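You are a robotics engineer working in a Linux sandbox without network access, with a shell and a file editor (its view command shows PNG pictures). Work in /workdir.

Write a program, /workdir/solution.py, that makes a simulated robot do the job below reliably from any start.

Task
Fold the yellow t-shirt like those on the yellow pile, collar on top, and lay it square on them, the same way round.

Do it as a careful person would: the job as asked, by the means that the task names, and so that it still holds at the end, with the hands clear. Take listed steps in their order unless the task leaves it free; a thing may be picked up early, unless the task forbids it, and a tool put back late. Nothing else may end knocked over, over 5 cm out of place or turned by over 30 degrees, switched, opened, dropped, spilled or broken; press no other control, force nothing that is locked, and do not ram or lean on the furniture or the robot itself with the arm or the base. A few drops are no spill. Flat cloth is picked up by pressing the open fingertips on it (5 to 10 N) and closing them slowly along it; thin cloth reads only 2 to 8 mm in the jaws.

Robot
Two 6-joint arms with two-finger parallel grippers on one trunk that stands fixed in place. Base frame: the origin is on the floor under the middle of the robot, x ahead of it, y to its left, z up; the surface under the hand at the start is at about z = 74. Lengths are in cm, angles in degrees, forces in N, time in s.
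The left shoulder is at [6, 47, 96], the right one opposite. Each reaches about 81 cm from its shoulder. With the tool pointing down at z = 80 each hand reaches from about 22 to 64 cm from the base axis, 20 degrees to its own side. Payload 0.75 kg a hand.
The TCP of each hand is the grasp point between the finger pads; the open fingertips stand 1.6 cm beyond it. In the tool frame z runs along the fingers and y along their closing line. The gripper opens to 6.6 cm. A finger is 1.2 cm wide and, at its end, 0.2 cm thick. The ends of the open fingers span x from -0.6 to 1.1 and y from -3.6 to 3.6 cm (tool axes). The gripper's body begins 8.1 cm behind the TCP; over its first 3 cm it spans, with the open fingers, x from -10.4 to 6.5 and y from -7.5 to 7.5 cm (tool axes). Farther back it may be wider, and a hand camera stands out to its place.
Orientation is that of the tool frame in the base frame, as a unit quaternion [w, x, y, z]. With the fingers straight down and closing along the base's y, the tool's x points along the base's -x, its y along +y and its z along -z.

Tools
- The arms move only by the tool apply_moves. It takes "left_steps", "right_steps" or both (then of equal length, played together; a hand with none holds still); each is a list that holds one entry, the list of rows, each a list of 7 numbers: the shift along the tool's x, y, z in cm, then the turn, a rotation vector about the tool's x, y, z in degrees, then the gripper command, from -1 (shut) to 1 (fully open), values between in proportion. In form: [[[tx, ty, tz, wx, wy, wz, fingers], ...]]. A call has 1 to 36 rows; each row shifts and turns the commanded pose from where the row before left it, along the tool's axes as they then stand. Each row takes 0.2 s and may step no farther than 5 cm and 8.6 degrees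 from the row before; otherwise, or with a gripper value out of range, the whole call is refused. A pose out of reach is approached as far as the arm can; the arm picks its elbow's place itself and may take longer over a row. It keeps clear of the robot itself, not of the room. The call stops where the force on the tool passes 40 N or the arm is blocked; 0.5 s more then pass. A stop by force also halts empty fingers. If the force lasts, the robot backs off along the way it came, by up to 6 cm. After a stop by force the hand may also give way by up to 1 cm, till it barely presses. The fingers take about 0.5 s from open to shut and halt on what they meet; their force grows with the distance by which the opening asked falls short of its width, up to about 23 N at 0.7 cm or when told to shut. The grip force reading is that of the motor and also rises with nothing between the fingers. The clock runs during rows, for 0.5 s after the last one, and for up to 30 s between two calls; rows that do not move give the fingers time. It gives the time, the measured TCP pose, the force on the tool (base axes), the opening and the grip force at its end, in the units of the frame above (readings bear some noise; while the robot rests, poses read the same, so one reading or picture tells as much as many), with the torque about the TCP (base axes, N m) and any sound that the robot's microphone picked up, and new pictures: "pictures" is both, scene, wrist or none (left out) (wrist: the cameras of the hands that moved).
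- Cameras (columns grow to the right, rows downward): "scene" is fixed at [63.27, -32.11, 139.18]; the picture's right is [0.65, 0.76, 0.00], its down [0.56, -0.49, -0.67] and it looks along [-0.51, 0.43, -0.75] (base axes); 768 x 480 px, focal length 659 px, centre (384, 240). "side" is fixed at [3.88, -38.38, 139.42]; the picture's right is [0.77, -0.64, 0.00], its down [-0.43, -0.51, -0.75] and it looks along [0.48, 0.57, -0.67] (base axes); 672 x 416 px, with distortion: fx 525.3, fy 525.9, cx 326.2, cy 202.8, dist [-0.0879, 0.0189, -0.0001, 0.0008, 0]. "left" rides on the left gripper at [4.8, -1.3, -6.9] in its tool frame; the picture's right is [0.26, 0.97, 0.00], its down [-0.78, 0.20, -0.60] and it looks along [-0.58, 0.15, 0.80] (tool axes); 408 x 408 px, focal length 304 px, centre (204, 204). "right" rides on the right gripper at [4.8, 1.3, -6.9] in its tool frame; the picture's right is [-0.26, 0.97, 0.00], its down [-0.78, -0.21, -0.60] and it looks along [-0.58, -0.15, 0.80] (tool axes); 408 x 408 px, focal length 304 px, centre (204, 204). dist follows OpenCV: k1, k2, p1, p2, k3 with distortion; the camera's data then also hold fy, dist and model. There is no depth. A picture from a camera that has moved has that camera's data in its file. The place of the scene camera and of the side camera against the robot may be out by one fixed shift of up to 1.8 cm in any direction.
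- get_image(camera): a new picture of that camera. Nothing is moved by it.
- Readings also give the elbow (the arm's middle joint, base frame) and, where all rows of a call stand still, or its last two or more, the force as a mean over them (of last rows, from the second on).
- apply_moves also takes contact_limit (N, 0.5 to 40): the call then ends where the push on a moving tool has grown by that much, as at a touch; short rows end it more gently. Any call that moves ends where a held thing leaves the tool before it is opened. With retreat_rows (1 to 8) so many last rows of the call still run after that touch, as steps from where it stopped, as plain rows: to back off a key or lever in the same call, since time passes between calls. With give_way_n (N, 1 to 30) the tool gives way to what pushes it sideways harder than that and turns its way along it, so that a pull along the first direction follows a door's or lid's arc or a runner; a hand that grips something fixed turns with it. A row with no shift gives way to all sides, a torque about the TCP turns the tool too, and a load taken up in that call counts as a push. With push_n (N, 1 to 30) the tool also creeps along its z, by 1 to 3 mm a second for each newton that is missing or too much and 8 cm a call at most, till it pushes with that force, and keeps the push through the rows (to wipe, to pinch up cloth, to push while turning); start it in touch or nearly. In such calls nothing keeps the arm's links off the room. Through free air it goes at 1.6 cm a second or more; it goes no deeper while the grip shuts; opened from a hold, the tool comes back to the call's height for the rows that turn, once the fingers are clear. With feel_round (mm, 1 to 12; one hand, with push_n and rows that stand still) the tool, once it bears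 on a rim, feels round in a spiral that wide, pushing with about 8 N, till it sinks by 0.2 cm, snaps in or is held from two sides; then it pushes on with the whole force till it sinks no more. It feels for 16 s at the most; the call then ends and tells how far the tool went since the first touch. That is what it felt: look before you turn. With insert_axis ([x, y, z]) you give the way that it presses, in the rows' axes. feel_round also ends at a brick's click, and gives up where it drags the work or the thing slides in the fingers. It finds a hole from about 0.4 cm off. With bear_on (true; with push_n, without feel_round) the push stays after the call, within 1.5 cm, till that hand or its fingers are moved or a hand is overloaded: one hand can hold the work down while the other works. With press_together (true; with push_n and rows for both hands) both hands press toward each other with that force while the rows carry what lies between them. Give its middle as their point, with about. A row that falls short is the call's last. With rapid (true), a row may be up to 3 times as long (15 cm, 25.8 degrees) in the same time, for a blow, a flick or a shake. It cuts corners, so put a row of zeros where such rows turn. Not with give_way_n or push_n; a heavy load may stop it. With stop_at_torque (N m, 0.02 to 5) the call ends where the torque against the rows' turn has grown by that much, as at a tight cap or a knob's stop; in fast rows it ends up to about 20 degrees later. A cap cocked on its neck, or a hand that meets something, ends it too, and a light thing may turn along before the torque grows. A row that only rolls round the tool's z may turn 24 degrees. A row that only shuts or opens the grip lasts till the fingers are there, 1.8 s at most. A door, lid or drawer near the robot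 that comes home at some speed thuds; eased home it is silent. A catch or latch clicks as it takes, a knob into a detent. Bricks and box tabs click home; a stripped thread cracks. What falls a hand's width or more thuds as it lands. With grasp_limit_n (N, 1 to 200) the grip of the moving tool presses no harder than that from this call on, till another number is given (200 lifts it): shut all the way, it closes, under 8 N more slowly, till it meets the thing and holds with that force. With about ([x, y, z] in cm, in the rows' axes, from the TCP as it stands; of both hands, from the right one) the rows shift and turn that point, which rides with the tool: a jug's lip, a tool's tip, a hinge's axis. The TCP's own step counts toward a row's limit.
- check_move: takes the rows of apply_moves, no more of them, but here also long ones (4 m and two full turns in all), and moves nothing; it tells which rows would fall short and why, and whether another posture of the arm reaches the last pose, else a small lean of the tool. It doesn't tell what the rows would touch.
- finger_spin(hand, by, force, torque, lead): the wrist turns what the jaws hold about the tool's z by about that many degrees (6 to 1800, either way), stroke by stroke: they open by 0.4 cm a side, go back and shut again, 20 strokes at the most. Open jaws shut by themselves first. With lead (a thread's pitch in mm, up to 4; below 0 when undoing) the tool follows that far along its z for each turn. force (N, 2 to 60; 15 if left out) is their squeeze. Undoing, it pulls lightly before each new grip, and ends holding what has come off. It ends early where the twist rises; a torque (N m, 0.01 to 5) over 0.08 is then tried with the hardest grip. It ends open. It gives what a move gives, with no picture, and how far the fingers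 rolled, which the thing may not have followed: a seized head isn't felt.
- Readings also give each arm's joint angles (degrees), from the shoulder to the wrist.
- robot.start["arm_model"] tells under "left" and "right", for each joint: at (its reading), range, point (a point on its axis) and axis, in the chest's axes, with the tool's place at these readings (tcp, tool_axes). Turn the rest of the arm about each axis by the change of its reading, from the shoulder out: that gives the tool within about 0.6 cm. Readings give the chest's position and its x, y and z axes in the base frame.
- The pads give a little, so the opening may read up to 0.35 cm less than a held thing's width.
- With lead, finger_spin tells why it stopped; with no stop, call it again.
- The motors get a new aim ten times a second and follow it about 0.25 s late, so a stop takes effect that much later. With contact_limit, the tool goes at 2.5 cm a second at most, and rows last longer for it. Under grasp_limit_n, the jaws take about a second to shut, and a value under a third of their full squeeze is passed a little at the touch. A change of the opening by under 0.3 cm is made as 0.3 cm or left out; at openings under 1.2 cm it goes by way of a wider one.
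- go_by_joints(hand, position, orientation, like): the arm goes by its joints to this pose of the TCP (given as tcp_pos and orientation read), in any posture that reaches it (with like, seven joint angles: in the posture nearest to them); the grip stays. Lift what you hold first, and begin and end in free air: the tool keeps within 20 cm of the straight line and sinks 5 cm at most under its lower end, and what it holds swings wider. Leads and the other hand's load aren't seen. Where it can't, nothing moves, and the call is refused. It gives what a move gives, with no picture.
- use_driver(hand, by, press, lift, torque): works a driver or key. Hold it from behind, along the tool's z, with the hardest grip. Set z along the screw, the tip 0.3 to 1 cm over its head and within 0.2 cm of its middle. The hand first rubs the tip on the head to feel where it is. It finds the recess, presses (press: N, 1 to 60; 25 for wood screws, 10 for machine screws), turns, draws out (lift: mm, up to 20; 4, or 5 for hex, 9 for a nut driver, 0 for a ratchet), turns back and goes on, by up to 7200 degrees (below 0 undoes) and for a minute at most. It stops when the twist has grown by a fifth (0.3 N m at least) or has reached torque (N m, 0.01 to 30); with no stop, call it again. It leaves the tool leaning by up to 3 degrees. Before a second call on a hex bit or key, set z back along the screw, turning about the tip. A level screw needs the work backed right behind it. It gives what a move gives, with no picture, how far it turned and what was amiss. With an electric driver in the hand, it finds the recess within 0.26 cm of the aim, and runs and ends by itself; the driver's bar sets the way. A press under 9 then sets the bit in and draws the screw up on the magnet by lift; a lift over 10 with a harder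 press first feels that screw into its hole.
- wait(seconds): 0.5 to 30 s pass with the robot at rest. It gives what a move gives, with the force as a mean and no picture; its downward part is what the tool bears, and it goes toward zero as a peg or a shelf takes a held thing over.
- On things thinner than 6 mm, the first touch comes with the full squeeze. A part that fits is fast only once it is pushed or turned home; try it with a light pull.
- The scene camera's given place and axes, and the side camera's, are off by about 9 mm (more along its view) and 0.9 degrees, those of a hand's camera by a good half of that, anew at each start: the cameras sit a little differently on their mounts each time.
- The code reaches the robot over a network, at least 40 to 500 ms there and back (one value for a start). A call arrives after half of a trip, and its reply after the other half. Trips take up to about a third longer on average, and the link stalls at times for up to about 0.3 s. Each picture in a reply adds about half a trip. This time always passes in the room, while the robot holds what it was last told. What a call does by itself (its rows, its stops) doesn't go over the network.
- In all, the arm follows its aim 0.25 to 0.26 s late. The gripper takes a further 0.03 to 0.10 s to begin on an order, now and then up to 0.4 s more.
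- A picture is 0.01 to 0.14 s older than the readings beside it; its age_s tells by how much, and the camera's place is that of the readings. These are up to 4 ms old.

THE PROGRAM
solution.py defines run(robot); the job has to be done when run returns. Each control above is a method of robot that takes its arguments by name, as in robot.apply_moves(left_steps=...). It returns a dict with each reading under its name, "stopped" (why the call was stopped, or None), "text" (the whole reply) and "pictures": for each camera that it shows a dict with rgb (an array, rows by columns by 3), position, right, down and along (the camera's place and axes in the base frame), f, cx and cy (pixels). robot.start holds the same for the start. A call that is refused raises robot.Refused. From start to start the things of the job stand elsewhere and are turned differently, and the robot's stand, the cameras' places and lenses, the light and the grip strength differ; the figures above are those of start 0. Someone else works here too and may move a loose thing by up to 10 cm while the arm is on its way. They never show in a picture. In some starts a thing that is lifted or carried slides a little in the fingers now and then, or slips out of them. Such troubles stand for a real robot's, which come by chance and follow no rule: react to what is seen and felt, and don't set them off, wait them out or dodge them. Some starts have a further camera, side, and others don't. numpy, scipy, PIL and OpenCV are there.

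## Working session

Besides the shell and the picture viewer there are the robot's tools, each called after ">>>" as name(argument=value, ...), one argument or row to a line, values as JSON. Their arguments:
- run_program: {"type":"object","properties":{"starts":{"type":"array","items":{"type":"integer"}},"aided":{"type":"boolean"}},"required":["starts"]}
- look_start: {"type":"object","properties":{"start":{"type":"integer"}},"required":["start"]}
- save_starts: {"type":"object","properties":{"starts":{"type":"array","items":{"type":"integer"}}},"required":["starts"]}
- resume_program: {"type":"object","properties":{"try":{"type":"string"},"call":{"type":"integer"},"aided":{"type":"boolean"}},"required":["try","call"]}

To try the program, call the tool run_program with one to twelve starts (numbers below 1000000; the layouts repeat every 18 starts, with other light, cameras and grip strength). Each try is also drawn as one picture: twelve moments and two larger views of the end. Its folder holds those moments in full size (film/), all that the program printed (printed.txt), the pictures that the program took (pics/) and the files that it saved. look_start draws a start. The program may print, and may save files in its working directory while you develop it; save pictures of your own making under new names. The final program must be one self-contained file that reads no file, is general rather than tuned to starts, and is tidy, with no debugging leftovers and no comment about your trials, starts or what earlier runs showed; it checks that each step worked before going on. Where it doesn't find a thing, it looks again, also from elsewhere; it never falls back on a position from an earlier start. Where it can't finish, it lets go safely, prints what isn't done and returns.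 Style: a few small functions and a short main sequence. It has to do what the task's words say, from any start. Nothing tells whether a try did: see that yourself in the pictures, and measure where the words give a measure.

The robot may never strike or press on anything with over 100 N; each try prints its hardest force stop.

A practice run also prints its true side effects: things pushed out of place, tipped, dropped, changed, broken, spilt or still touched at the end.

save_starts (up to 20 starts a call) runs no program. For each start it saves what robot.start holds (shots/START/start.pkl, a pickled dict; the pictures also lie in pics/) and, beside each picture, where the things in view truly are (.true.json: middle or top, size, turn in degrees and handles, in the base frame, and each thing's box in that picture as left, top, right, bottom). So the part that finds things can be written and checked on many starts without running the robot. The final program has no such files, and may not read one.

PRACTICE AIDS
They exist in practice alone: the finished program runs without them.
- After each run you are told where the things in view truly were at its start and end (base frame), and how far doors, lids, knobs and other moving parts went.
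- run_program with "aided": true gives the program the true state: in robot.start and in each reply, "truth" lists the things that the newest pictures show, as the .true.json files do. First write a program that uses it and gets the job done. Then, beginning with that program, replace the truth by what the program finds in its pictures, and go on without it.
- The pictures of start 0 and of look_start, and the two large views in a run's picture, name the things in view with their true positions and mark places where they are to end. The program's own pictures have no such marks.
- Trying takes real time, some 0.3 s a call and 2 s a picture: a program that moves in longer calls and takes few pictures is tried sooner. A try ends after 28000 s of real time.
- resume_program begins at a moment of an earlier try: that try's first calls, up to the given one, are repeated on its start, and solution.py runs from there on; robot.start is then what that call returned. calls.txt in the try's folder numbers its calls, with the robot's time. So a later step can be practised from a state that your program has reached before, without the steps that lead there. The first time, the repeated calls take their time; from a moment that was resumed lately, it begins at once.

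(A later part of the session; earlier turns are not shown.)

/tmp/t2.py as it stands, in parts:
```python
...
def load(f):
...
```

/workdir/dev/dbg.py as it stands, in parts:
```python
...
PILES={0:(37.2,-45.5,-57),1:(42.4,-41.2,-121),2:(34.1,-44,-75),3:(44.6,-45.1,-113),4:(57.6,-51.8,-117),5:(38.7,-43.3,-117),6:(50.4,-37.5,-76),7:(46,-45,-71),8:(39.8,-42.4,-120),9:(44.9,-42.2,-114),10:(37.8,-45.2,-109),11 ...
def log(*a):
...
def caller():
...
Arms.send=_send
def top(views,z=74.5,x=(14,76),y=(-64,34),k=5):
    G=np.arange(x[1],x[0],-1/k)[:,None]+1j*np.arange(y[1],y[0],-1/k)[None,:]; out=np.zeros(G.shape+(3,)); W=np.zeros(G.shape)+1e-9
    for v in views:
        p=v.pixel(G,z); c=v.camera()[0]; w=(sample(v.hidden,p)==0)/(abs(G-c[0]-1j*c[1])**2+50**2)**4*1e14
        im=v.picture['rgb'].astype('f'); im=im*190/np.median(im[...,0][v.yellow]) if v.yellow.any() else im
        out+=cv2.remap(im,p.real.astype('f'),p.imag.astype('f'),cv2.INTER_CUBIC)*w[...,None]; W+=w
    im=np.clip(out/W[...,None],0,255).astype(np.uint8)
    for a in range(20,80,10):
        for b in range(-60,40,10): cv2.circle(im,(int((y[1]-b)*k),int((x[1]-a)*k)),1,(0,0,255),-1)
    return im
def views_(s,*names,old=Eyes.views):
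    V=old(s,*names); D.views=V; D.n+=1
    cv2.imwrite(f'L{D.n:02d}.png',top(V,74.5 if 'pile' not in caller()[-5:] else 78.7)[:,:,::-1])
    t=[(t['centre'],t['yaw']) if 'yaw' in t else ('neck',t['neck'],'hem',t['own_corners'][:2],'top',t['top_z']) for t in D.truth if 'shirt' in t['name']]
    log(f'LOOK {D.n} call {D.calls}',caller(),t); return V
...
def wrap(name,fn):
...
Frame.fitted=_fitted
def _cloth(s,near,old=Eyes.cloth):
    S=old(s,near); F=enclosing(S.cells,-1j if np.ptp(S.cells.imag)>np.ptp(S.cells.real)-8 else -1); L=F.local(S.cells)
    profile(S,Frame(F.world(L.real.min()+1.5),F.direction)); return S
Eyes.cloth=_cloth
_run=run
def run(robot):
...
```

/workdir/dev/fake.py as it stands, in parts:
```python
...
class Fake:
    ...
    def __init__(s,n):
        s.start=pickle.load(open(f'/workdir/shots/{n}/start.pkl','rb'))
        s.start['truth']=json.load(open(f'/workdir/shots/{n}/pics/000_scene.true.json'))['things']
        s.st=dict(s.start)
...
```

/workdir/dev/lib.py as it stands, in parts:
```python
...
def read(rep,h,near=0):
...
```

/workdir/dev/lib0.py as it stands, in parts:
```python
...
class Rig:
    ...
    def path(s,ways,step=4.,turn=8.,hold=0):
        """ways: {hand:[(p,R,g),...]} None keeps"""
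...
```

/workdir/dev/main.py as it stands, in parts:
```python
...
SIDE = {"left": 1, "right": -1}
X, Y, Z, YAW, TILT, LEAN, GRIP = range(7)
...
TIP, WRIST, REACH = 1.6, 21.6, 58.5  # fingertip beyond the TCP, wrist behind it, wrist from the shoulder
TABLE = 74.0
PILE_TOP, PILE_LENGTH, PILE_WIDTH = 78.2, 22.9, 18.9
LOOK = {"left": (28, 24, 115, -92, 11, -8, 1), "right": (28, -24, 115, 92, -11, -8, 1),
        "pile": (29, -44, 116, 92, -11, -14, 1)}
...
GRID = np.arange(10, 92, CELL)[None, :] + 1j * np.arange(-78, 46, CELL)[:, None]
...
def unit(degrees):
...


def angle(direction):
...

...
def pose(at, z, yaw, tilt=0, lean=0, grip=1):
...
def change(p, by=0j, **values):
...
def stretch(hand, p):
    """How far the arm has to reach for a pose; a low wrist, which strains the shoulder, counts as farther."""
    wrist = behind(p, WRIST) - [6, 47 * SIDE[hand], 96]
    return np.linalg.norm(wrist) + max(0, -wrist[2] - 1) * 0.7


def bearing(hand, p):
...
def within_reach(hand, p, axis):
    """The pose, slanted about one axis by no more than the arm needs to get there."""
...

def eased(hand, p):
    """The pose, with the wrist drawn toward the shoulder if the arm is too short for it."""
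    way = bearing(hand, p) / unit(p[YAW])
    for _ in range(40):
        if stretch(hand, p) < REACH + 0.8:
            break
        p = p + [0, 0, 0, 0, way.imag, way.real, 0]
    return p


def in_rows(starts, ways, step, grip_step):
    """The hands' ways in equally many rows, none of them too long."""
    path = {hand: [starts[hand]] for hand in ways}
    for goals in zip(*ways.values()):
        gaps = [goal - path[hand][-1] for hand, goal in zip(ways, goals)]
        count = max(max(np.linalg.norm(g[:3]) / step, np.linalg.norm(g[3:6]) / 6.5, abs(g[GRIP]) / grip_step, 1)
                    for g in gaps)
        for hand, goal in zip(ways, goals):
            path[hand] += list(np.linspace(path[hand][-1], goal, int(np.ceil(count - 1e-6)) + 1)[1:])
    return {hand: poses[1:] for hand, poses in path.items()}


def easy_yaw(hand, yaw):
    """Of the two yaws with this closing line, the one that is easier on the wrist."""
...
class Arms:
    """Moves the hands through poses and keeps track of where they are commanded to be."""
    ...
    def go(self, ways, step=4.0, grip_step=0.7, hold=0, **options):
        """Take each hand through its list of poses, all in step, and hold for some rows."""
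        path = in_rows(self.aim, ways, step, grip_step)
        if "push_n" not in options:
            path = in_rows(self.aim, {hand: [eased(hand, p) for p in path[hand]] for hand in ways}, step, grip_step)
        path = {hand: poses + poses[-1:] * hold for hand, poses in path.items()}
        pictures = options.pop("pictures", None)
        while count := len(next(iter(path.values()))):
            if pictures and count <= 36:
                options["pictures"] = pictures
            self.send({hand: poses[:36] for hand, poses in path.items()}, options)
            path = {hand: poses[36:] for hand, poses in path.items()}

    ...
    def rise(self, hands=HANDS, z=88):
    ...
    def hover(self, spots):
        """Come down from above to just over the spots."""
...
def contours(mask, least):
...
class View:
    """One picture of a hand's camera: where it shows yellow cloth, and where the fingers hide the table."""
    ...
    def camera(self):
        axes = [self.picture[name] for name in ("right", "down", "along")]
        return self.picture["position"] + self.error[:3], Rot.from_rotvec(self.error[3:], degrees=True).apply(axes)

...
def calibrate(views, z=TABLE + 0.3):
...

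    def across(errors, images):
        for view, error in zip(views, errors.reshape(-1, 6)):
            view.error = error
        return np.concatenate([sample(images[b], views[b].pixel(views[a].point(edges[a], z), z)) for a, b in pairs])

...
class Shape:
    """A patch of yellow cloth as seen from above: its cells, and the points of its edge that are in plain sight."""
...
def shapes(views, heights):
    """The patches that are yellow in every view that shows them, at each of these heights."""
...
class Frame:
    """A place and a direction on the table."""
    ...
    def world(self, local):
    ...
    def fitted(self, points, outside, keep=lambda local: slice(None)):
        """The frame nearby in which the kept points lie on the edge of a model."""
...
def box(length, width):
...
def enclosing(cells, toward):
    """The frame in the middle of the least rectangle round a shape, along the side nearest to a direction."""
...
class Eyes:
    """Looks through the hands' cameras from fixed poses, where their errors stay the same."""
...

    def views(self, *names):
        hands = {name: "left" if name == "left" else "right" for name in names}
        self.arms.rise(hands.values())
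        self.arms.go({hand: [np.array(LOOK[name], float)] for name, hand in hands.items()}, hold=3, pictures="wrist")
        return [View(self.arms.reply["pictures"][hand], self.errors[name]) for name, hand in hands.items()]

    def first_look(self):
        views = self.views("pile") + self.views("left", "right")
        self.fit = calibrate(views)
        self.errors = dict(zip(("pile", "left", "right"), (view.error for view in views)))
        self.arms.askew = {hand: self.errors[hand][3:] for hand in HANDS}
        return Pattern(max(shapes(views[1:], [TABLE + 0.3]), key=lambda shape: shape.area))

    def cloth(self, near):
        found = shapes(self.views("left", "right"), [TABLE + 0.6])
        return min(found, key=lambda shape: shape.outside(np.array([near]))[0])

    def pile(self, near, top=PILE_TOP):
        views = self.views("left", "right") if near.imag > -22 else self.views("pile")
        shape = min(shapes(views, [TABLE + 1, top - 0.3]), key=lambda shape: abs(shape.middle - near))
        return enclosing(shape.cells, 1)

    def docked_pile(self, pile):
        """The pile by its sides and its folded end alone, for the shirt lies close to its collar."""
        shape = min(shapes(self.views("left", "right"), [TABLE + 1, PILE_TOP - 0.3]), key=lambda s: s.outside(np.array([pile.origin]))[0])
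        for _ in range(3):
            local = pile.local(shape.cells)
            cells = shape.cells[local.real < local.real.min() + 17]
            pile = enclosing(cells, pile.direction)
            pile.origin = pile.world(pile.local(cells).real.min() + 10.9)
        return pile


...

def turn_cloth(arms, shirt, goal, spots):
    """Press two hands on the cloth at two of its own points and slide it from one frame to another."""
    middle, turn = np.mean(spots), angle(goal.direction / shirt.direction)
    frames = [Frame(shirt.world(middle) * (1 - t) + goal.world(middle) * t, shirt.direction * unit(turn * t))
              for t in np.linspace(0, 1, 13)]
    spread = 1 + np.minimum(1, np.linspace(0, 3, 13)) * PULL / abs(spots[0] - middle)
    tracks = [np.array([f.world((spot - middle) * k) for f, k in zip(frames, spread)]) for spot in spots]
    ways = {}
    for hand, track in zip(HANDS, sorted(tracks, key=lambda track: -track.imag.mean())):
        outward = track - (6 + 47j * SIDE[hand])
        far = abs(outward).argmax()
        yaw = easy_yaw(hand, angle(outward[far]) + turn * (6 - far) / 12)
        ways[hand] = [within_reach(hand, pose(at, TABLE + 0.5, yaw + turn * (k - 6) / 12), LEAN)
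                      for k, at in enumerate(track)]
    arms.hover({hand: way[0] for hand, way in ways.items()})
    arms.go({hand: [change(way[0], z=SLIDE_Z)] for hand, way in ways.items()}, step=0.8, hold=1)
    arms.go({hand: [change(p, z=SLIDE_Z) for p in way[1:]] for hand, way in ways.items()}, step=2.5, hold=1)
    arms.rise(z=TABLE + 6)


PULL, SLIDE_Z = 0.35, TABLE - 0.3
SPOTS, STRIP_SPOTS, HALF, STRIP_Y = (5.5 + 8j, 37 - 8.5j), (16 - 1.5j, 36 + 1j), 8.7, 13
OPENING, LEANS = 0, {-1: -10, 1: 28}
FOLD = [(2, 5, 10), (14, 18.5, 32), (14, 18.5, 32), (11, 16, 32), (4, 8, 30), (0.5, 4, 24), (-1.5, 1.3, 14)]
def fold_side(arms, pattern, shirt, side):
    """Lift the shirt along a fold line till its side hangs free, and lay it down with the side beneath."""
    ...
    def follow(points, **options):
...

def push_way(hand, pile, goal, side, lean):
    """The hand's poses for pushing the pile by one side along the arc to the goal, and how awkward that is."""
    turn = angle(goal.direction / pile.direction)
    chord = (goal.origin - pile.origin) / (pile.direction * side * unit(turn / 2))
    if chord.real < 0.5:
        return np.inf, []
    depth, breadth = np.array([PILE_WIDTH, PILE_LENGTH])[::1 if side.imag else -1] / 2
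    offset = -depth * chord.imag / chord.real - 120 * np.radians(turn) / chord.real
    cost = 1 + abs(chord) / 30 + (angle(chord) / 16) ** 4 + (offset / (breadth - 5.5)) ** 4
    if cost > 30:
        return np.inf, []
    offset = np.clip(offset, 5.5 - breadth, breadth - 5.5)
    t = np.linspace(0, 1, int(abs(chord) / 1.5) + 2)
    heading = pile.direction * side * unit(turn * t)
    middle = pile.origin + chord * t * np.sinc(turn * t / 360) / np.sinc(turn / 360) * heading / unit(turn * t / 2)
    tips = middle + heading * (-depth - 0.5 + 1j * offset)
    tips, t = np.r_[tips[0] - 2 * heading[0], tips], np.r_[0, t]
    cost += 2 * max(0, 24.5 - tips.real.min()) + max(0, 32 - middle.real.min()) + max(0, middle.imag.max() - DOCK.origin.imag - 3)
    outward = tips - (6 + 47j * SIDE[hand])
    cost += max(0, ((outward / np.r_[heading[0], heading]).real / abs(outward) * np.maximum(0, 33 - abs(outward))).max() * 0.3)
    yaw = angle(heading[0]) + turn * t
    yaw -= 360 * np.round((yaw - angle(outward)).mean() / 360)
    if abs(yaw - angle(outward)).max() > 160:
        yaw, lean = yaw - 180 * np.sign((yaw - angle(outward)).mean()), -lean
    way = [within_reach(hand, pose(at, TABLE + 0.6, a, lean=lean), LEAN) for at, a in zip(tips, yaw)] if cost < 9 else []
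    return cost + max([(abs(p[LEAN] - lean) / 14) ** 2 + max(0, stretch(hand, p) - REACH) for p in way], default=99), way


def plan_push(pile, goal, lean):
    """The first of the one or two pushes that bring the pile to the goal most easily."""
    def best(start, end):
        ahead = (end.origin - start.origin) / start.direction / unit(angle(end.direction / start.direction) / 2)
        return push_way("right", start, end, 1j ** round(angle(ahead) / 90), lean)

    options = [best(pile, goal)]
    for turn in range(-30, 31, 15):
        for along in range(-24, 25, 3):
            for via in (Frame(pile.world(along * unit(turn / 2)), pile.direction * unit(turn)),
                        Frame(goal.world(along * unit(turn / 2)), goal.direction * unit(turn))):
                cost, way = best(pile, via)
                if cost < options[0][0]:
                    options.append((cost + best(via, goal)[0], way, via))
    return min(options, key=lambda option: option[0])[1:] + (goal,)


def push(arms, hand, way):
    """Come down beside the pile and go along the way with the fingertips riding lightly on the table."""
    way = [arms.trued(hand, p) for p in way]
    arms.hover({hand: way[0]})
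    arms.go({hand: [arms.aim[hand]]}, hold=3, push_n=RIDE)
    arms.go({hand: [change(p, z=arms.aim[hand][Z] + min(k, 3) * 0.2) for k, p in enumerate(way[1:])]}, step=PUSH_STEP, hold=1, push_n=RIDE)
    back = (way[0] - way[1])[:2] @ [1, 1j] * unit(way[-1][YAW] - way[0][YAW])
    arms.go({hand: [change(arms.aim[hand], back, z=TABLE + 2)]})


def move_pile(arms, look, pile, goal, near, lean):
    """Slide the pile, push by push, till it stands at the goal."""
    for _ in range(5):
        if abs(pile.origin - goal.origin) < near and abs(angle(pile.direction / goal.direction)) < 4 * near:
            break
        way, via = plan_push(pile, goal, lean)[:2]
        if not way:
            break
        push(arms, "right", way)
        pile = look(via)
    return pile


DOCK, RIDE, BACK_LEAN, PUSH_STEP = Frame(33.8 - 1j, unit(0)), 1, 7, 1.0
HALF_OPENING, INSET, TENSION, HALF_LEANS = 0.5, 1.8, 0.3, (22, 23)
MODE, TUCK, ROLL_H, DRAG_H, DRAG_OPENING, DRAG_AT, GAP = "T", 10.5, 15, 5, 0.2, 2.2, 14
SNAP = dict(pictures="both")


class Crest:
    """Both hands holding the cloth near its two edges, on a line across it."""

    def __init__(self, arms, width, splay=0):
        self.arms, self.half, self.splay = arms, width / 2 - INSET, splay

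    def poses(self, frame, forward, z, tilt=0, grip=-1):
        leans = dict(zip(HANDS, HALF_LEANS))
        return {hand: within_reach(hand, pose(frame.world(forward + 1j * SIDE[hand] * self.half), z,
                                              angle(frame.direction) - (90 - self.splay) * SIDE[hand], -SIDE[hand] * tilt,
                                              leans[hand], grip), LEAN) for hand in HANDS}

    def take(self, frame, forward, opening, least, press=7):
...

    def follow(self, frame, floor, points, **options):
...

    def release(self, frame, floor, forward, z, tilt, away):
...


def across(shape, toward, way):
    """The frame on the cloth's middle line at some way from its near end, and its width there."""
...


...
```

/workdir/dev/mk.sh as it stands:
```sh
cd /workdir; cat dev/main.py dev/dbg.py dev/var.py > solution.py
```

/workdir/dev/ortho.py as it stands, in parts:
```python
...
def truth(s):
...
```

```bash
cd /workdir; cp dev/main.py dev/main_015.py; python3 - <<'EOF'
import re
s=open('dev/main.py').read()
def rep(a,b):
    global s
    assert s.count(a)==1,(s.count(a),a)
    s=s.replace(a,b)
rep("max(0, -wrist[2] - 1) * 0.7","max(0, -wrist[2] - 1) * 0.5")
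rep('''    def views(self, *names):
        hands = {name: "left" if name == "left" else "right" for name in names}
        self.arms.rise(hands.values())
        self.arms.go({hand: [np.array(LOOK[name], float)] for name, hand in hands.items()}, hold=3, pictures="wrist")
        return [View(self.arms.reply["pictures"][hand], self.errors[name]) for name, hand in hands.items()]
''','''    def views(self, *names, grips=(1,)):
        """The fingers hide part of each picture, and another part when they are shut."""
        hands = {name: "left" if name == "left" else "right" for name in names}
        self.arms.rise(hands.values())
        self.latest = []
        for grip in grips:
            self.arms.go({hand: [change(np.array(LOOK[name], float), grip=grip)] for name, hand in hands.items()},
                         hold=3, pictures="wrist")
            self.latest += [View(self.arms.reply["pictures"][hand], self.errors[name]) for name, hand in hands.items()]
        return self.latest
''')
rep('''    def cloth(self, near):
        found = shapes(self.views("left", "right"), [TABLE + 0.6])
''','''    def cloth(self, near, grips=(1,)):
        found = shapes(self.views("left", "right", grips=grips), [TABLE + 0.6])
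''')
rep("if near.imag > -22 else","if near.imag > -27 else")
rep('''def turn_cloth(arms, shirt, goal, spots):''','''def turn_cloth(arms, shirt, goal, spots, early=1):''')
rep('''    frames = [Frame(shirt.world(middle) * (1 - t) + goal.world(middle) * t, shirt.direction * unit(turn * t))
              for t in np.linspace(0, 1, 13)]
''','''    shift = goal.world(middle) - shirt.world(middle)
    frames = [Frame(shirt.world(middle) + shift.real * (1 - (1 - t) ** early) + 1j * shift.imag * t ** early,
                    shirt.direction * unit(turn * t)) for t in np.linspace(0, 1, 13)]
''')
rep("SPOTS, STRIP_SPOTS, HALF, STRIP_Y = (5.5 + 8j, 37 - 8.5j), (16 - 1.5j, 36 + 1j), 8.7, 13","SPOTS, STRIP_SPOTS, HALF, NECK_X, EARLY = (5.5 + 8j, 37 - 8.5j), (18.5 - 3j, 37 + 1j), 8.7, 80, 4")
rep("max(0, 32 - middle.real.min())","max(0, 30.5 - middle.real.min())")
rep("change(p, z=arms.aim[hand][Z] + min(k, 3) * 0.2) for k, p in enumerate(way[1:])","change(p, z=arms.aim[hand][Z]) for p in way[1:]")
i=s.index("def move_pile"); j=s.index("class Crest")
s=s[:i]+'''def move_pile(arms, look, pile, goal, near, lean):
    """Slide the pile, push by push, till it stands at the goal."""
    for _ in range(5):
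        if abs(pile.origin - goal.origin) < near and abs(angle(pile.direction / goal.direction)) < 4 * near:
            break
        way, via = plan_push(pile, goal, lean)[:2]
        if not way:
            break
        push(arms, "right", way)
        pile = look(via)
    return pile


DOCK, BEFORE_DOCK, RIDE, LEAN_OUT, BACK_LEAN, PUSH_STEP = Frame(32.7 - 0.5j, unit(0)), Frame(31.5 - 21j, unit(0)), 2, 4, 6, 1.5
HALF_OPENING, INSET, TENSION, HALF_LEANS = 0.5, 1.8, 0.3, (22, 23)
TUCK, TUCK_END, DRAG_H, DRAG_OPENING, SPLAY, MIDDLE = 9.5, 0, 9, 0.3, 20, 21.3
SNAP = dict(pictures="both")


'''+s[j:]
i=s.index("def across")
s=s[:i]+'''def ends(cells, toward):
    """Frames at the near and the far end of a strip's middle line."""
    frame = enclosing(cells, toward)
    local = frame.local(cells)
    way = local.real[abs(local.imag) < 1.5]
    return Frame(frame.world(way.min()), frame.direction), Frame(frame.world(way.max()), frame.direction)


def across(cells, toward, at):
    """The frame on a strip's middle line abreast of a point, and the strip's width there."""
    frame = Frame(at, enclosing(cells, toward).direction)
    local = frame.local(cells)
    side = local.imag[abs(local.real) < 2]
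    return Frame(frame.world(0.5j * (side.min() + side.max())), frame.direction), np.ptp(side)


def tuck(arms, shape):
    hem, _ = ends(shape.cells, DOCK.direction)
    strip, width = across(shape.cells, DOCK.direction, hem.world(TUCK))
    crest = Crest(arms, width)
    crest.take(strip, 0, HALF_OPENING, 0.5)
    t, e = TUCK, TUCK_END
    crest.follow(strip, TABLE, [(1, 4, -10), (t + 1 + e, t + 2.5, -32)], step=2, hold=1)
    crest.follow(strip, TABLE, [(t + e, t, -32), (5 + e, 0.6 * t, -25), (1.5 + e, 3.2, -15), (e, 1.8, -5)], step=2, hold=1)
    crest.release(strip, TABLE, e, 1.8, -5, -0.7)


def drag_onto(arms, cells, at, way, pile):
    strip, width = across(cells, pile.direction, at)
    crest = Crest(arms, width, SPLAY)
    crest.take(strip, 0, DRAG_OPENING, 0.5)
    crest.follow(strip, TABLE, [(way * (unit(a).real - 1), 1.5 + way * unit(a).imag, -15) for a in (12, 35, 60)], step=1.6, **SNAP)
    end = -9.7
    crest.follow(pile, PILE_TOP, [(12, max(DRAG_H, way - 3), -15), (5, DRAG_H, -10)], step=1.6, **SNAP)
    crest.follow(pile, PILE_TOP, [(end + 0.7 * (DRAG_H - 2.4), DRAG_H, 0)], step=1.6, **SNAP)
    crest.follow(pile, PILE_TOP, [(end, 2.4, 12)], step=1.4, hold=1, **SNAP)
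    crest.release(pile, PILE_TOP, end, 2.4, 12, 0)


def run(robot):
    arms = Arms(robot)
    eyes = Eyes(arms)
    pattern = eyes.first_look()
    shirt, length = pattern.frame, pattern.length
    centre = shirt.world(length / 2)
    centre = max(centre.real, 45) + 1j * (centre.imag + np.clip(1 - centre.imag, -4.5, 4.5))
    goal = Frame(centre + 1j * length / 2, -1j)
    turn_cloth(arms, shirt, goal, SPOTS)
    shape = eyes.cloth(centre)
    shirt = goal.fitted(shape.edge, pattern.outside)
    shirt = fold_side(arms, pattern, shirt, -1)
    shape = eyes.cloth(centre)
    shirt = shirt.fitted(shape.edge, pattern.outside, lambda local: local.imag > -5)
    shirt = fold_side(arms, pattern, shirt, 1)
    shape = eyes.cloth(centre)
    strip = enclosing(shape.cells, shirt.direction)
    goal = Frame(NECK_X + 1j * DOCK.origin.imag, -DOCK.direction)
    turn_cloth(arms, Frame(strip.world(-length / 2), strip.direction), goal, STRIP_SPOTS, EARLY)
    shape = eyes.cloth(goal.world(length / 2), (-1, 1))
    tuck(arms, shape)
    shape = eyes.cloth(shape.middle, (-1, 1))
    crease, neck = ends(shape.cells, DOCK.direction)
    way = length - MIDDLE - TUCK
    at = (crease.world(way) + neck.world(-MIDDLE)) / 2
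    home = eyes.pile(44 - 44j)
    dock = Frame(DOCK.origin.real + 1j * crease.world(-10).imag, crease.direction ** 0.7)
    pile = move_pile(arms, lambda at: eyes.pile(at.origin), home, BEFORE_DOCK, 3, LEAN_OUT)
    pile = move_pile(arms, eyes.docked_pile, pile, dock, 3, LEAN_OUT)
    cells = np.concatenate([shape.cells for shape in shapes(eyes.latest, [TABLE + 0.6])])
    cells = cells[(pile.local(cells).real > 15) & (abs(cells - at) < 15)]
    drag_onto(arms, cells[cells.real < at.real + 2.5], at, way, pile)
    pile = eyes.pile(pile.origin, PILE_TOP + 1)
    aside = Frame(pile.world(-12j), pile.direction)
    push(arms, "left", push_way("left", pile, aside, -1j, BACK_LEAN)[1])
    pile = eyes.pile(aside.origin, PILE_TOP + 1)
    move_pile(arms, lambda at: eyes.pile(at.origin, PILE_TOP + 1), pile, home, 2, BACK_LEAN)
'''
rep('''    def docked_pile(self, pile):
        """The pile by its sides and its folded end alone, for the shirt lies close to its collar."""
        shape = min(shapes(self.views("left", "right"),''','''    def docked_pile(self, pile):
        """The pile by its sides and its folded end alone, for the shirt lies close to its collar."""
        shape = min(shapes(self.views("left", "right", grips=(-1, 1)),''')
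rep('''    cells = cells[(pile.local(cells).real > 15) & (abs(cells - at) < 15)]
    drag_onto(arms, cells[cells.real < at.real + 2.5], at, way, pile)
''','''    drag_onto(arms, cells[(pile.local(cells).real > 15) & (abs(cells - at) < 30)], at, way, pile)
''')
open('dev/main.py','w').write(s)

d=open('dev/dbg.py').read()
import pickle
keys={tuple(pickle.load(open(f'/workdir/shots/{n}/start.pkl','rb'))['pictures']['scene']['position'].round(1).tolist()):n for n in range(36)}
d=re.sub(r'KEYS=.*','KEYS='+repr(keys),d,count=1)
d=d.replace("def views_(s,*names,old=Eyes.views):\n    V=old(s,*names)","def views_(s,*names,old=Eyes.views,**k):\n    V=old(s,*names,**k)")
d=d.replace("x=(14,76)","x=(14,86)").replace("range(20,80,10)","range(20,90,10)")
d=d.replace("def _cloth(s,near,old=Eyes.cloth):\n    S=old(s,near)","def _cloth(s,near,grips=(1,),old=Eyes.cloth):\n    S=old(s,near,grips)")
d=d.replace("_run=run","""def _ends(old,c,t):
    a,b=old(c,t); log('ENDS',f'{a.origin:.1f} {b.origin:.1f} {angle(a.direction):.1f}'); return a,b
wrap('ends',_ends)
def _across(old,c,t,at):
    a,b=old(c,t,at); log('ACROSS',f'{a.origin:.1f} {angle(a.direction):.1f} w {b:.1f}'); return a,b
wrap('across',_across)
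_run=run""")
open('dev/dbg.py','w').write(d)
EOF
cat > dev/var.py <<'EOF'
VARIANTS={18:dict(TUCK=9.5,DRAG_H=9),19:dict(TUCK=8.5,DRAG_H=9,NECK_X=81),20:dict(TUCK=10.5,DRAG_H=9,TUCK_END=-1),21:dict(TUCK=9.5,DRAG_H=12),
 24:dict(TUCK=9.5,DRAG_H=7,TUCK_END=-1),25:dict(TUCK=11.5,DRAG_H=9,NECK_X=78.5,STRIP_SPOTS=(17-3j,37+1j)),26:dict(TUCK=9.5,DRAG_H=11,EARLY=1),28:dict(TUCK=10,DRAG_H=10,DRAG_OPENING=0,STRIP_SPOTS=(18.5-3j,33+1j)),
 31:dict(TUCK=9,DRAG_H=13,DRAG_OPENING=0,TUCK_END=-1,NECK_X=81),32:dict(TUCK=9.5,DRAG_H=10,EARLY=8)}
EOF
cat > dev/dry2.py <<'EOF'
# motion-only dry run: fake eyes
import sys,os,importlib.util,numpy as np,json,glob,cv2
sys.path.insert(0,'/workdir/dev'); from fake import Fake; import ortho as O
sp=importlib.util.spec_from_file_location('s','/workdir/solution.py'); m=importlib.util.module_from_spec(sp); sp.loader.exec_module(m)
os.chdir('/workdir'); T={s:[t for t in O.truth(s) if 'neck' in t][0] for s in range(18)}; os.chdir('/tmp'); os.system('rm -f log.txt')
class Pat: length=43.5; shoulder=.6
def rect(F,l,w):
    return m.Shape(m.contours(m.box(l,w)(F.local(m.GRID))<0,10)[0],np.ones(m.GRID.shape,bool))
m.Arms.width=lambda s,h:2
base=dict(m.__dict__)
for s in map(int,sys.argv[1:]):
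    m.log('==',s); m.__dict__.update(base); m.__dict__.update(m.VARIANTS.get(s,{})); s%=18
    A=m.Arms(Fake(s)); N=T[s]['neck'][0]+1j*T[s]['neck'][1]; F=m.Frame; L=43.5
    def look(): A.rise(); A.go({h:[np.array(m.LOOK[h],float)] for h in m.HANDS})
    look(); shirt=F(N,m.unit(3)); c=shirt.world(L/2); c=max(c.real,45)+1j*(c.imag+np.clip(1-c.imag,-4.5,4.5)); g=F(c+1j*L/2,-1j)
    m.turn_cloth(A,shirt,g,m.SPOTS); look(); g=m.fold_side(A,Pat,g,-1); look(); g=m.fold_side(A,Pat,g,1); look()
    K=m.DOCK; g2=F(m.NECK_X-.5j,-K.direction)
    m.turn_cloth(A,g,g2,m.STRIP_SPOTS,m.EARLY); look(); S=rect(F(g2.world(21.2),K.direction),45,18)
    m.tuck(A,S); look(); P=rect(F(m.NECK_X-17-.5j,1),34,18)
    x,yy,a=m.PILES[s]; home=F(x+1j*yy,m.unit(a+90))
    class E:
        def __call__(s,near):
            look(); m.log('== pushed to',f'{last[0].origin:.1f} {m.angle(last[0].direction):.0f}'); return last[0]
    last=[0]; pp=base['plan_push']
    def plan(*a):
        import time; t=time.time(); r=pp(*a); last[0]=r[1]; w=np.array(r[0]); m.log('== plan',w[0],w[-1],'%.1fs'%(time.time()-t)); return r
    m.plan_push=plan
    p=m.move_pile(A,E(),home,m.BEFORE_DOCK,3,4); m.move_pile(A,E(),p,K,3,4); m.drag_onto(A,P.cells,m.NECK_X-21.3-.5j,12.7,K); look(); K2=F(K.world(-12j),K.direction); m.push(A,'left',m.push_way('left',K,K2,-1j,7)[1]); look(); m.move_pile(A,E(),K2,home,2,7)
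os.system("grep -E 'LIMIT|==' log.txt | grep -v 'plan' | cut -c1-150 | tr '\\n' '|' | sed 's/== pushed to/>/g; s/|==/\\n==/g; s/|LIMIT/\\nLIMIT/g'")
EOF
sh dev/mk.sh; python3 dev/dry2.py 18 19 20 21 24 25 26 28 31 32
```

```text
Traceback (most recent call last):
  File "<stdin>", line 139, in <module>
  File "<stdin>", line 5, in rep
AssertionError: (0, '    def docked_pile(self, pile):\n        """The pile by its sides and its folded end alone, for the shirt lies close to its collar."""\n        shape = min(shapes(self.views("left", "right"),')
Traceback (most recent call last):
  File "/workdir/dev/dry2.py", line 17, in <module>
    K=m.DOCK; g2=F(m.NECK_X-.5j,-K.direction)
                   ^^^^^^^^
AttributeError: module 's' has no attribute 'NECK_X'
```

```bash
ls -t /tmp/bash_jobs.$UID | head -3; d=/tmp/bash_jobs.$UID/$(ls -t /tmp/bash_jobs.$UID | sed -n 2p); ls -la $d
```

```text
7c0cb46cbe10
total 12
drwx------ 3 agent agent 4096 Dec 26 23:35 .
drwxrwxrwt 4 root  root  4096 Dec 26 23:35 ..
drwx------ 2 agent agent 4096 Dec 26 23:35 7c0cb46cbe10
```

```bash
cd /workdir; cat > dev/ed.py <<'EOF'
"helpers for editing dev/main.py: each change is written at once"
P='/workdir/dev/main.py'
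def rep(a,b,p=P):
    s=open(p).read()
    if s.count(a)!=1: print('FAILED',s.count(a),a[:70]); return
    open(p,'w').write(s.replace(a,b))
def span(a,b,new,p=P):
    s=open(p).read(); i=s.index('\n'+a)+1; j=s.index('\n'+b,i)+1 if b else len(s)
    open(p,'w').write(s[:i]+new+s[j:])
EOF
python3 - <<'EOF'
import re,sys
sys.path.insert(0,'dev'); from ed import *
rep("max(0, -wrist[2] - 1) * 0.7","max(0, -wrist[2] - 1) * 0.5")
span("    def views(","    def first_look",'''    def views(self, *names, grips=(1,)):
        """The fingers hide part of each picture, and another part when they are shut."""
        hands = {name: "left" if name == "left" else "right" for name in names}
        self.arms.rise(hands.values())
        self.latest = []
        for grip in grips:
            self.arms.go({hand: [change(np.array(LOOK[name], float), grip=grip)] for name, hand in hands.items()},
                         hold=3, pictures="wrist")
            self.latest += [View(self.arms.reply["pictures"][hand], self.errors[name]) for name, hand in hands.items()]
        return self.latest

''')
rep('''    def cloth(self, near):
        found = shapes(self.views("left", "right"), [TABLE + 0.6])
''','''    def cloth(self, near, grips=(1,)):
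        found = shapes(self.views("left", "right", grips=grips), [TABLE + 0.6])
''')
rep("if near.imag > -22 else","if near.imag > -27 else")
rep('''def turn_cloth(arms, shirt, goal, spots):''','''def turn_cloth(arms, shirt, goal, spots, early=1):''')
span("    frames = [Frame(shirt.world(middle)","    spread =",'''    shift = goal.world(middle) - shirt.world(middle)
    frames = [Frame(shirt.world(middle) + shift.real * (1 - (1 - t) ** early) + 1j * shift.imag * t ** early,
                    shirt.direction * unit(turn * t)) for t in np.linspace(0, 1, 13)]
''')
span("SPOTS, STRIP_SPOTS","OPENING, LEANS","SPOTS, STRIP_SPOTS, HALF, NECK_X, EARLY = (5.5 + 8j, 37 - 8.5j), (18.5 - 3j, 37 + 1j), 8.7, 80, 4\n")
rep("max(0, 32 - middle.real.min())","max(0, 30.5 - middle.real.min())")
rep("change(p, z=arms.aim[hand][Z] + min(k, 3) * 0.2) for k, p in enumerate(way[1:])","change(p, z=arms.aim[hand][Z]) for p in way[1:]")
span("DOCK, RIDE","SNAP =",'''DOCK, BEFORE_DOCK, RIDE, LEAN_OUT, BACK_LEAN, PUSH_STEP = Frame(32.7 - 0.5j, unit(0)), Frame(31.5 - 21j, unit(0)), 2, 4, 6, 1.5
HALF_OPENING, INSET, TENSION, HALF_LEANS = 0.5, 1.8, 0.3, (22, 23)
TUCK, TUCK_END, DRAG_H, DRAG_OPENING, SPLAY, MIDDLE = 9.5, 0, 9, 0.3, 20, 21.3
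''')
rep('''shape = min(shapes(self.views("left", "right"), [TABLE + 1, PILE_TOP - 0.3]),''','''shape = min(shapes(self.views("left", "right", grips=(-1, 1)), [TABLE + 1, PILE_TOP - 0.3]),''')
span("def across(shape",None,'''def ends(cells, toward):
    """Frames at the near and the far end of a strip's middle line."""
    frame = enclosing(cells, toward)
    local = frame.local(cells)
    way = local.real[abs(local.imag) < 1.5]
    return Frame(frame.world(way.min()), frame.direction), Frame(frame.world(way.max()), frame.direction)


def across(cells, toward, at):
    """The frame on a strip's middle line abreast of a point, and the strip's width there."""
    frame = Frame(at, enclosing(cells, toward).direction)
    local = frame.local(cells)
    side = local.imag[abs(local.real) < 2]
    return Frame(frame.world(0.5j * (side.min() + side.max())), frame.direction), np.ptp(side)


def tuck(arms, shape):
    hem, _ = ends(shape.cells, DOCK.direction)
    strip, width = across(shape.cells, DOCK.direction, hem.world(TUCK))
    crest = Crest(arms, width)
    crest.take(strip, 0, HALF_OPENING, 0.5)
    t, e = TUCK, TUCK_END
    crest.follow(strip, TABLE, [(1, 4, -10), (t + 1 + e, t + 2.5, -32)], step=2, hold=1)
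    crest.follow(strip, TABLE, [(t + e, t, -32), (5 + e, 0.6 * t, -25), (1.5 + e, 3.2, -15), (e, 1.8, -5)], step=2, hold=1)
    crest.release(strip, TABLE, e, 1.8, -5, -0.7)


def drag_onto(arms, cells, at, way, pile):
    strip, width = across(cells, pile.direction, at)
    crest = Crest(arms, width, SPLAY)
    crest.take(strip, 0, DRAG_OPENING, 0.5)
    crest.follow(strip, TABLE, [(way * (unit(a).real - 1), 1.5 + way * unit(a).imag, -15) for a in (12, 35, 60)], step=1.6, **SNAP)
    end = -9.7
    crest.follow(pile, PILE_TOP, [(12, max(DRAG_H, way - 3), -15), (5, DRAG_H, -10)], step=1.6, **SNAP)
    crest.follow(pile, PILE_TOP, [(end + 0.7 * (DRAG_H - 2.4), DRAG_H, 0)], step=1.6, **SNAP)
    crest.follow(pile, PILE_TOP, [(end, 2.4, 12)], step=1.4, hold=1, **SNAP)
    crest.release(pile, PILE_TOP, end, 2.4, 12, 0)


def run(robot):
    arms = Arms(robot)
    eyes = Eyes(arms)
    pattern = eyes.first_look()
    shirt, length = pattern.frame, pattern.length
    centre = shirt.world(length / 2)
    centre = max(centre.real, 45) + 1j * (centre.imag + np.clip(1 - centre.imag, -4.5, 4.5))
    goal = Frame(centre + 1j * length / 2, -1j)
    turn_cloth(arms, shirt, goal, SPOTS)
    shape = eyes.cloth(centre)
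    shirt = goal.fitted(shape.edge, pattern.outside)
    shirt = fold_side(arms, pattern, shirt, -1)
    shape = eyes.cloth(centre)
    shirt = shirt.fitted(shape.edge, pattern.outside, lambda local: local.imag > -5)
    shirt = fold_side(arms, pattern, shirt, 1)
    shape = eyes.cloth(centre)
    strip = enclosing(shape.cells, shirt.direction)
    goal = Frame(NECK_X + 1j * DOCK.origin.imag, -DOCK.direction)
    turn_cloth(arms, Frame(strip.world(-length / 2), strip.direction), goal, STRIP_SPOTS, EARLY)
    shape = eyes.cloth(goal.world(length / 2), (-1, 1))
    tuck(arms, shape)
    shape = eyes.cloth(shape.middle, (-1, 1))
    crease, neck = ends(shape.cells, DOCK.direction)
    way = length - MIDDLE - TUCK
    at = crease.world(way + 0.3)
    home = eyes.pile(44 - 44j)
    dock = Frame(DOCK.origin.real + 1j * crease.world(-10).imag, crease.direction ** 0.7)
    pile = move_pile(arms, lambda at: eyes.pile(at.origin), home, BEFORE_DOCK, 3, LEAN_OUT)
    pile = move_pile(arms, eyes.docked_pile, pile, dock, 3, LEAN_OUT)
    cells = np.concatenate([shape.cells for shape in shapes(eyes.latest, [TABLE + 0.6])])
    drag_onto(arms, cells[(pile.local(cells).real > 15) & (abs(cells - at) < 30)], at, way, pile)
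    pile = eyes.pile(pile.origin, PILE_TOP + 1)
    aside = Frame(pile.world(-12j), pile.direction)
    push(arms, "left", push_way("left", pile, aside, -1j, BACK_LEAN)[1])
    pile = eyes.pile(aside.origin, PILE_TOP + 1)
    move_pile(arms, lambda at: eyes.pile(at.origin, PILE_TOP + 1), pile, home, 2, BACK_LEAN)
''')
d=open('dev/dbg.py').read()
import pickle
keys={tuple(pickle.load(open(f'/workdir/shots/{n}/start.pkl','rb'))['pictures']['scene']['position'].round(1).tolist()):n for n in range(36)}
d=re.sub(r'KEYS=.*','KEYS='+repr(keys),d,count=1)
d=d.replace("def views_(s,*names,old=Eyes.views):\n    V=old(s,*names)","def views_(s,*names,old=Eyes.views,**k):\n    V=old(s,*names,**k)")
d=d.replace("x=(14,76)","x=(14,86)").replace("range(20,80,10)","range(20,90,10)")
d=d.replace("def _cloth(s,near,old=Eyes.cloth):\n    S=old(s,near)","def _cloth(s,near,grips=(1,),old=Eyes.cloth):\n    S=old(s,near,grips)")
d=d.replace("_run=run","""def _ends(old,c,t):
    a,b=old(c,t); log('ENDS',f'{a.origin:.1f} {b.origin:.1f} {angle(a.direction):.1f}'); return a,b
wrap('ends',_ends)
def _across(old,c,t,at):
    a,b=old(c,t,at); log('ACROSS',f'{a.origin:.1f} {angle(a.direction):.1f} w {b:.1f}'); return a,b
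wrap('across',_across)
_run=run""")
open('dev/dbg.py','w').write(d)
EOF
sh dev/mk.sh; python3 dev/dry2.py 18 19 20 21 24 25 26 28 31 32
```

```text
== 18
LIMIT turn_cloth left [  31.8   64.1   53.6 -172.3   35.  -180.    35.8] [ 55.5  78.5  58.9 180.   74.3 178.6  49.4]
LIMIT turn_cloth/rise left [  27.3   77.3   55.2  136.8   48.6 -177.    49.4] [  31.8  106.    64.2  148.8   71.8 -169.5   56.7]
LIMIT rise left [  24.6   95.3   62.8  124.7   69.9 -176.6   56.7] [  27.3  103.5   74.8  136.8  104.9 -170.7   70.1]
LIMIT  left [  21.5  -14.    34.9   16.4   30.4 -179.1   28.9] [ 36.6  95.3  81.9 126.3 129.3 179.8  78.8]|> 31.5-21.0j 0|> 32.7-0.5j 0|> 37.2-45.5j 33
== 19
LIMIT turn_cloth left [  38.    57.    53.6 -172.4   36.3 -180.    38.1] [ 51.6  78.5  59.2 180.   76.1 178.5  45.9]
LIMIT turn_cloth/rise left [  38.    78.5   55.2  180.    48.3 -180.    45.8] [  38.   109.4   64.7  180.    70.7 -180.    49.8]
LIMIT rise left [  38.   101.9   63.1  180.    68.3 -180.    49.8] [ 38.  107.1  76.1 180.  105.9 180.   59.9]
LIMIT  left [  25.4   -7.4   34.6   52.3   37.  -179.7   33.5] [ 38.  101.9  83.9 180.  132.5 180.   68.7]|> 46.4-23.0j -15|> 31.5-21.0j 0|> 32.7-0.5j 0|> 36.9-38.8j -16|> 45.2-42.4j -31|> 42.4-41.2j -31
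== 20
LIMIT turn_cloth left [  41.3   57.    53.4 -151.9   10.1   57.4   37.8] [ 51.7  76.7  58.9  -0.   75.  175.3  47.1]
LIMIT turn_cloth left [ 38.5  63.9  55.4 -51.2   7.3  -0.   47.1] [41.3 64.2 55.5  0.  10.1 57.4 48.9]|> 31.5-21.0j 0|> 32.7-0.5j 0|> 34.1-44.0j 15
== 21
LIMIT turn_cloth left [  41.3   57.    53.4 -151.9   10.1   57.4   37.8] [ 51.7  76.7  58.9  -0.   75.  175.3  47.1]
LIMIT turn_cloth left [ 38.5  63.9  55.4 -51.2   7.3  -0.   47.1] [41.3 64.2 55.5  0.  10.1 57.4 48.9]|> 33.0-41.9j -8|> 31.5-21.0j 0|> 32.7-0.5j 0|> 36.3-41.6j -23|> 49.2-49.2j -38|> 44.6-45.1j -23
== 24
LIMIT turn_cloth left [  41.3   57.    53.4 -151.9   10.1   57.4   37.8] [ 51.7  76.7  58.9  -0.   75.  175.3  47.1]
LIMIT turn_cloth left [ 38.5  63.9  55.4 -51.2   7.3  -0.   47.1] [41.3 64.2 55.5  0.  10.1 57.4 48.9]|> 43.4-19.4j 15|> 31.5-21.0j 0|> 32.7-0.5j 0|> 41.7-39.7j 14|> 50.4-37.5j 14
== 25
LIMIT turn_cloth left [ 38.5  54.4  54.8 -72.3   7.3  -0.   41.8] [ 50.5  66.4  58.8   0.   72.7 100.4  48.9]|> 40.5-21.0j 0|> 31.5-21.0j 0|> 32.7-0.5j 0|> 46.0-45.0j 19
== 26|> 43.5-21.0j 0|> 31.5-21.0j 0|> 32.7-0.5j 0|> 37.2-40.9j -30|> 39.8-42.4j -30
== 28
LIMIT turn_cloth left [  41.    57.    53.4 -133.6   10.8   51.5   38.4] [ 50.7  74.5  59.1  -0.   75.9 173.4  47.3]
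LIMIT turn_cloth left [ 38.5  63.8  55.4 -45.5   7.3   0.   47.3] [41.  63.9 55.4 -0.  10.8 51.5 48.9]|> 40.5-21.0j 0|> 31.5-21.0j 0|> 32.7-0.5j 0|> 37.8-45.2j -19
== 31
LIMIT turn_cloth left [  38.    57.    53.6 -172.4   36.3 -180.    38.1] [ 51.6  78.5  59.2 180.   76.1 178.5  45.9]
LIMIT turn_cloth/rise left [  38.    78.5   55.2  180.    48.3 -180.    45.8] [  38.   109.4   64.7  180.    70.7 -180.    49.8]
LIMIT rise left [  38.   101.9   63.1  180.    68.3 -180.    49.8] [ 38.  107.1  76.1 180.  105.9 180.   59.9]
LIMIT  left [  25.4   -7.4   34.6   52.3   37.  -179.7   33.5] [ 38.  101.9  83.9 180.  132.5 180.   68.7]|> 31.5-21.0j 0|> 32.7-0.5j 0|> 35.8-37.7j 32
== 32
LIMIT turn_cloth left [  35.9   57.    53.5 -172.5    9.1 -180.    39.9] [ 52.2  78.4  58.7 180.   73.7 178.6  50. ]|> 34.5-21.0j 0|> 31.5-21.0j 0|> 32.7-0.5j 0|> 37.1-38.7j 2|
```

```bash
cd /workdir; python3 - <<'EOF'
import sys
sys.path.insert(0,'dev'); from ed import *
span("def eased(","def in_rows",'''def eased(hand, p):
    """The pose, with the wrist drawn toward the shoulder if the arm is too short for it."""
    way = bearing(hand, p) / unit(p[YAW])
    slant = np.array([0, 0, 0, 0, way.imag, way.real, 0])
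    while REACH + 0.8 < stretch(hand, p) > stretch(hand, p + slant):
        p = p + slant
    return p


''')
span("        outward = track - (6","    arms.hover({hand: way[0]",'''        outward = track - (6 + 47j * SIDE[hand])
        far = abs(outward).argmax()
        twist = turn * (np.arange(13) - far) / 12
        yaw = easy_yaw(hand, angle(outward[far]) + twist[6]) - twist[6]
        for share in (1, 0.8, 0.6, 0.4, 0.2):
            ways[hand] = [within_reach(hand, pose(at, TABLE + 0.5, yaw + share * a, grip=2 * share - 1), LEAN)
                          for at, a in zip(track, twist)]
            if max(stretch(hand, p) for p in ways[hand]) < REACH + 0.8:
                break
''')
rep("(angle(chord) / 16) ** 4","(angle(chord) / 21) ** 4")
rep("max(0, middle.imag.max() - DOCK.origin.imag - 3)","max(0, middle.imag.max() - limit)")
rep("def push_way(hand, pile, goal, side, lean):","def push_way(hand, pile, goal, side, lean, limit=np.inf):")
span("def plan_push","def push(",'''def plan_push(pile, goals, lean):
    """The first of the one or two pushes that bring the pile to one of the goals most easily, and where it ends."""
    def best(start, end):
        ahead = (end.origin - start.origin) / start.direction / unit(angle(end.direction / start.direction) / 2)
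        return push_way("right", start, end, 1j ** round(angle(ahead) / 90), lean, max(pile.origin.imag, goal.origin.imag) + 1)

    goal = goals[0]
    options = [(*best(pile, end), end) for end in goals]
    for turn in range(-30, 31, 15):
        for along in range(-24, 25, 3):
            for via in (Frame(pile.world(along * unit(turn / 2)), pile.direction * unit(turn)),
                        Frame(goal.world(along * unit(turn / 2)), goal.direction * unit(turn))):
                cost, way = best(pile, via)
                if cost + 1 < min(option[0] for option in options):
                    options.append((cost + best(via, goal)[0], way, via))
    return min(options, key=lambda option: option[0])[1:]


''')
span("def move_pile","DOCK, BEFORE",'''def move_pile(arms, look, pile, goals, near, lean):
    """Slide the pile, push by push, till it stands at one of the goals."""
    for _ in range(5):
        if any(abs(pile.origin - g.origin) < near and abs(angle(pile.direction / g.direction)) < 4 * near for g in goals):
            break
        way, via = plan_push(pile, goals, lean)
        if not way:
            break
        push(arms, "right", way)
        pile = look(via)
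    return pile


''')
rep("Frame(31.5 - 21j, unit(0)), 2","[Frame(at, unit(a)) for a in (0, -9, 9) for at in (31.7 - 22j, 33 - 21j)], 2")
rep("pile, dock, 3, LEAN_OUT","pile, [dock], 3, LEAN_OUT")
rep("pile, home, 2, BACK_LEAN","pile, [Frame(home.origin, home.direction * unit(a)) for a in (0, -6, 6)], 2, BACK_LEAN")
rep("(18.5 - 3j, 37 + 1j)","(19.3 - 3j, 37 + 1j)")
rep("m.move_pile(A,E(),p,K,3,4)","m.move_pile(A,E(),p,[K],3,4)",'dev/dry2.py')
rep("K2,home,2,7)","K2,[F(home.origin, home.direction * m.unit(a)) for a in (0, -6, 6)],2,7)",'dev/dry2.py')
rep("_run=run","""def _hover(s,spots,old=Arms.hover):
    if 'turn' in caller(): log('TURN',{h[0]:p for h,p in spots.items()})
    old(s,spots)
Arms.hover=_hover
_run=run""",'dev/dbg.py')
EOF
cat > dev/var.py <<'EOF'
VARIANTS={18:dict(TUCK=9.5,DRAG_H=9),19:dict(TUCK=8.5,DRAG_H=9,NECK_X=81,STRIP_SPOTS=(20.5-3j,38+1j)),20:dict(TUCK=10.5,DRAG_H=9,TUCK_END=-1),21:dict(TUCK=9.5,DRAG_H=12),
 24:dict(TUCK=9.5,DRAG_H=7,TUCK_END=-1),25:dict(TUCK=11.5,DRAG_H=9,NECK_X=78.5,STRIP_SPOTS=(17.5-3j,37+1j)),26:dict(TUCK=9.5,DRAG_H=11,EARLY=1),28:dict(TUCK=10,DRAG_H=10,DRAG_OPENING=0,STRIP_SPOTS=(19.3-3j,34+1j),EARLY=2),
 31:dict(TUCK=9,DRAG_H=13,DRAG_OPENING=0,TUCK_END=-1,NECK_X=81,STRIP_SPOTS=(20-4j,38+1j),EARLY=2),32:dict(TUCK=9.5,DRAG_H=10,EARLY=8)}
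EOF
sh dev/mk.sh; python3 dev/dry2.py 18 19 20 21 24 25 26 28 31 32; echo; grep -E "TURN|== [0-9]" /tmp/log.txt | awk 'NR%3!=2' | cut -c1-150 | grep TURN
```

```text
== 18
LIMIT turn_cloth left [  34.7   63.7   54.9  -99.9    0.6 -180.    36.5] [ 57.2  65.   58.5 180.   71.6 102.7  51.1]|> 31.7-22.0j 9|> 32.7-0.5j 0|> 37.2-45.5j 27
== 19|> 46.6-24.0j -15|> 33.0-21.0j -9|> 32.7-0.5j 0|> 37.3-38.1j -31|> 42.4-41.2j -37
== 20|> 31.7-22.0j 9|> 32.7-0.5j 0|> 34.1-44.0j 9
== 21|> 33.0-41.9j -8|> 31.7-22.0j 9|> 32.7-0.5j 0|> 44.6-45.1j -17
== 24|> 43.7-22.0j 0|> 33.0-21.0j 0|> 32.7-0.5j 0|> 50.4-37.5j 20
== 25|> 33.0-21.0j 9|> 32.7-0.5j 0|> 46.0-45.0j 25
== 26|> 43.7-22.0j 0|> 33.0-21.0j 0|> 32.7-0.5j 0|> 39.8-42.4j -24
== 28|> 33.0-21.0j 9|> 32.7-0.5j 0|> 37.8-45.2j -13
== 31|> 31.7-22.0j 9|> 32.7-0.5j 0|> 35.8-37.7j 26
== 32
LIMIT turn_cloth left [ 36.9  58.5  54.8 -94.1   2.6 -31.9  42. ] [50.6 65.3 58.4 26.2 69.8 99.6 50.3]|> 33.0-21.0j 9|> 32.7-0.5j 0|> 37.1-38.7j 8|
TURN {'l': array([42. , -0.1, 74.5, 19.1,  0. ,  8. ,  0.6]), 'r': array([ 46. , -17.8,  74.5, 141.1,   0. ,   0. ,   1. ])}
TURN {'l': array([42. ,  2.2, 74.5, 26.3,  0. ,  0. ,  0.6]), 'r': array([ 46. , -15.2,  74.5, 141.1,   0. ,   0. ,   1. ])}
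TURN {'l': array([42. ,  3.4, 74.5, 26.6,  0. ,  0. ,  0.6]), 'r': array([ 46. , -14.2,  74.5, 141.1,   0. ,   0. ,   1. ])}
TURN {'l': array([42. ,  3.4, 74.5, 26.6,  0. ,  0. ,  0.6]), 'r': array([ 46. , -14.2,  74.5, 141.1,   0. ,   0. ,   1. ])}
TURN {'l': array([42. ,  3.4, 74.5, 26.6,  0. ,  0. ,  0.6]), 'r': array([ 46. , -14.2,  74.5, 141.1,   0. ,   0. ,   1. ])}
TURN {'l': array([42. ,  5.2, 74.5, 33.2,  0. ,  0. ,  0.6]), 'r': array([ 46. , -14.2,  74.5, 142.3,   0. ,   0. ,   1. ])}
TURN {'l': array([42. ,  3.4, 74.5, 51.1,  0. ,  0. ,  1. ]), 'r': array([ 46. , -14.2,  74.5, 141.1,   0. ,   0. ,   1. ])}
TURN {'l': array([42. ,  3.4, 74.5, 33.1,  0. ,  0. ,  0.6]), 'r': array([ 46. , -11.2,  74.5, 138.9,   0. ,   0. ,   1. ])}
TURN {'l': array([41. ,  2.8, 74.5, 33.9,  0. ,  0. ,  0.6]), 'r': array([ 46. , -15.2,  74.5, 141.1,   0. ,   0. ,   1. ])}
TURN {'l': array([42. ,  3.4, 74.5, 25.8,  0. ,  0. ,  0.6]), 'r': array([ 46. , -14.2,  74.5, 141.1,   0. ,   0. ,   1. ])}
```

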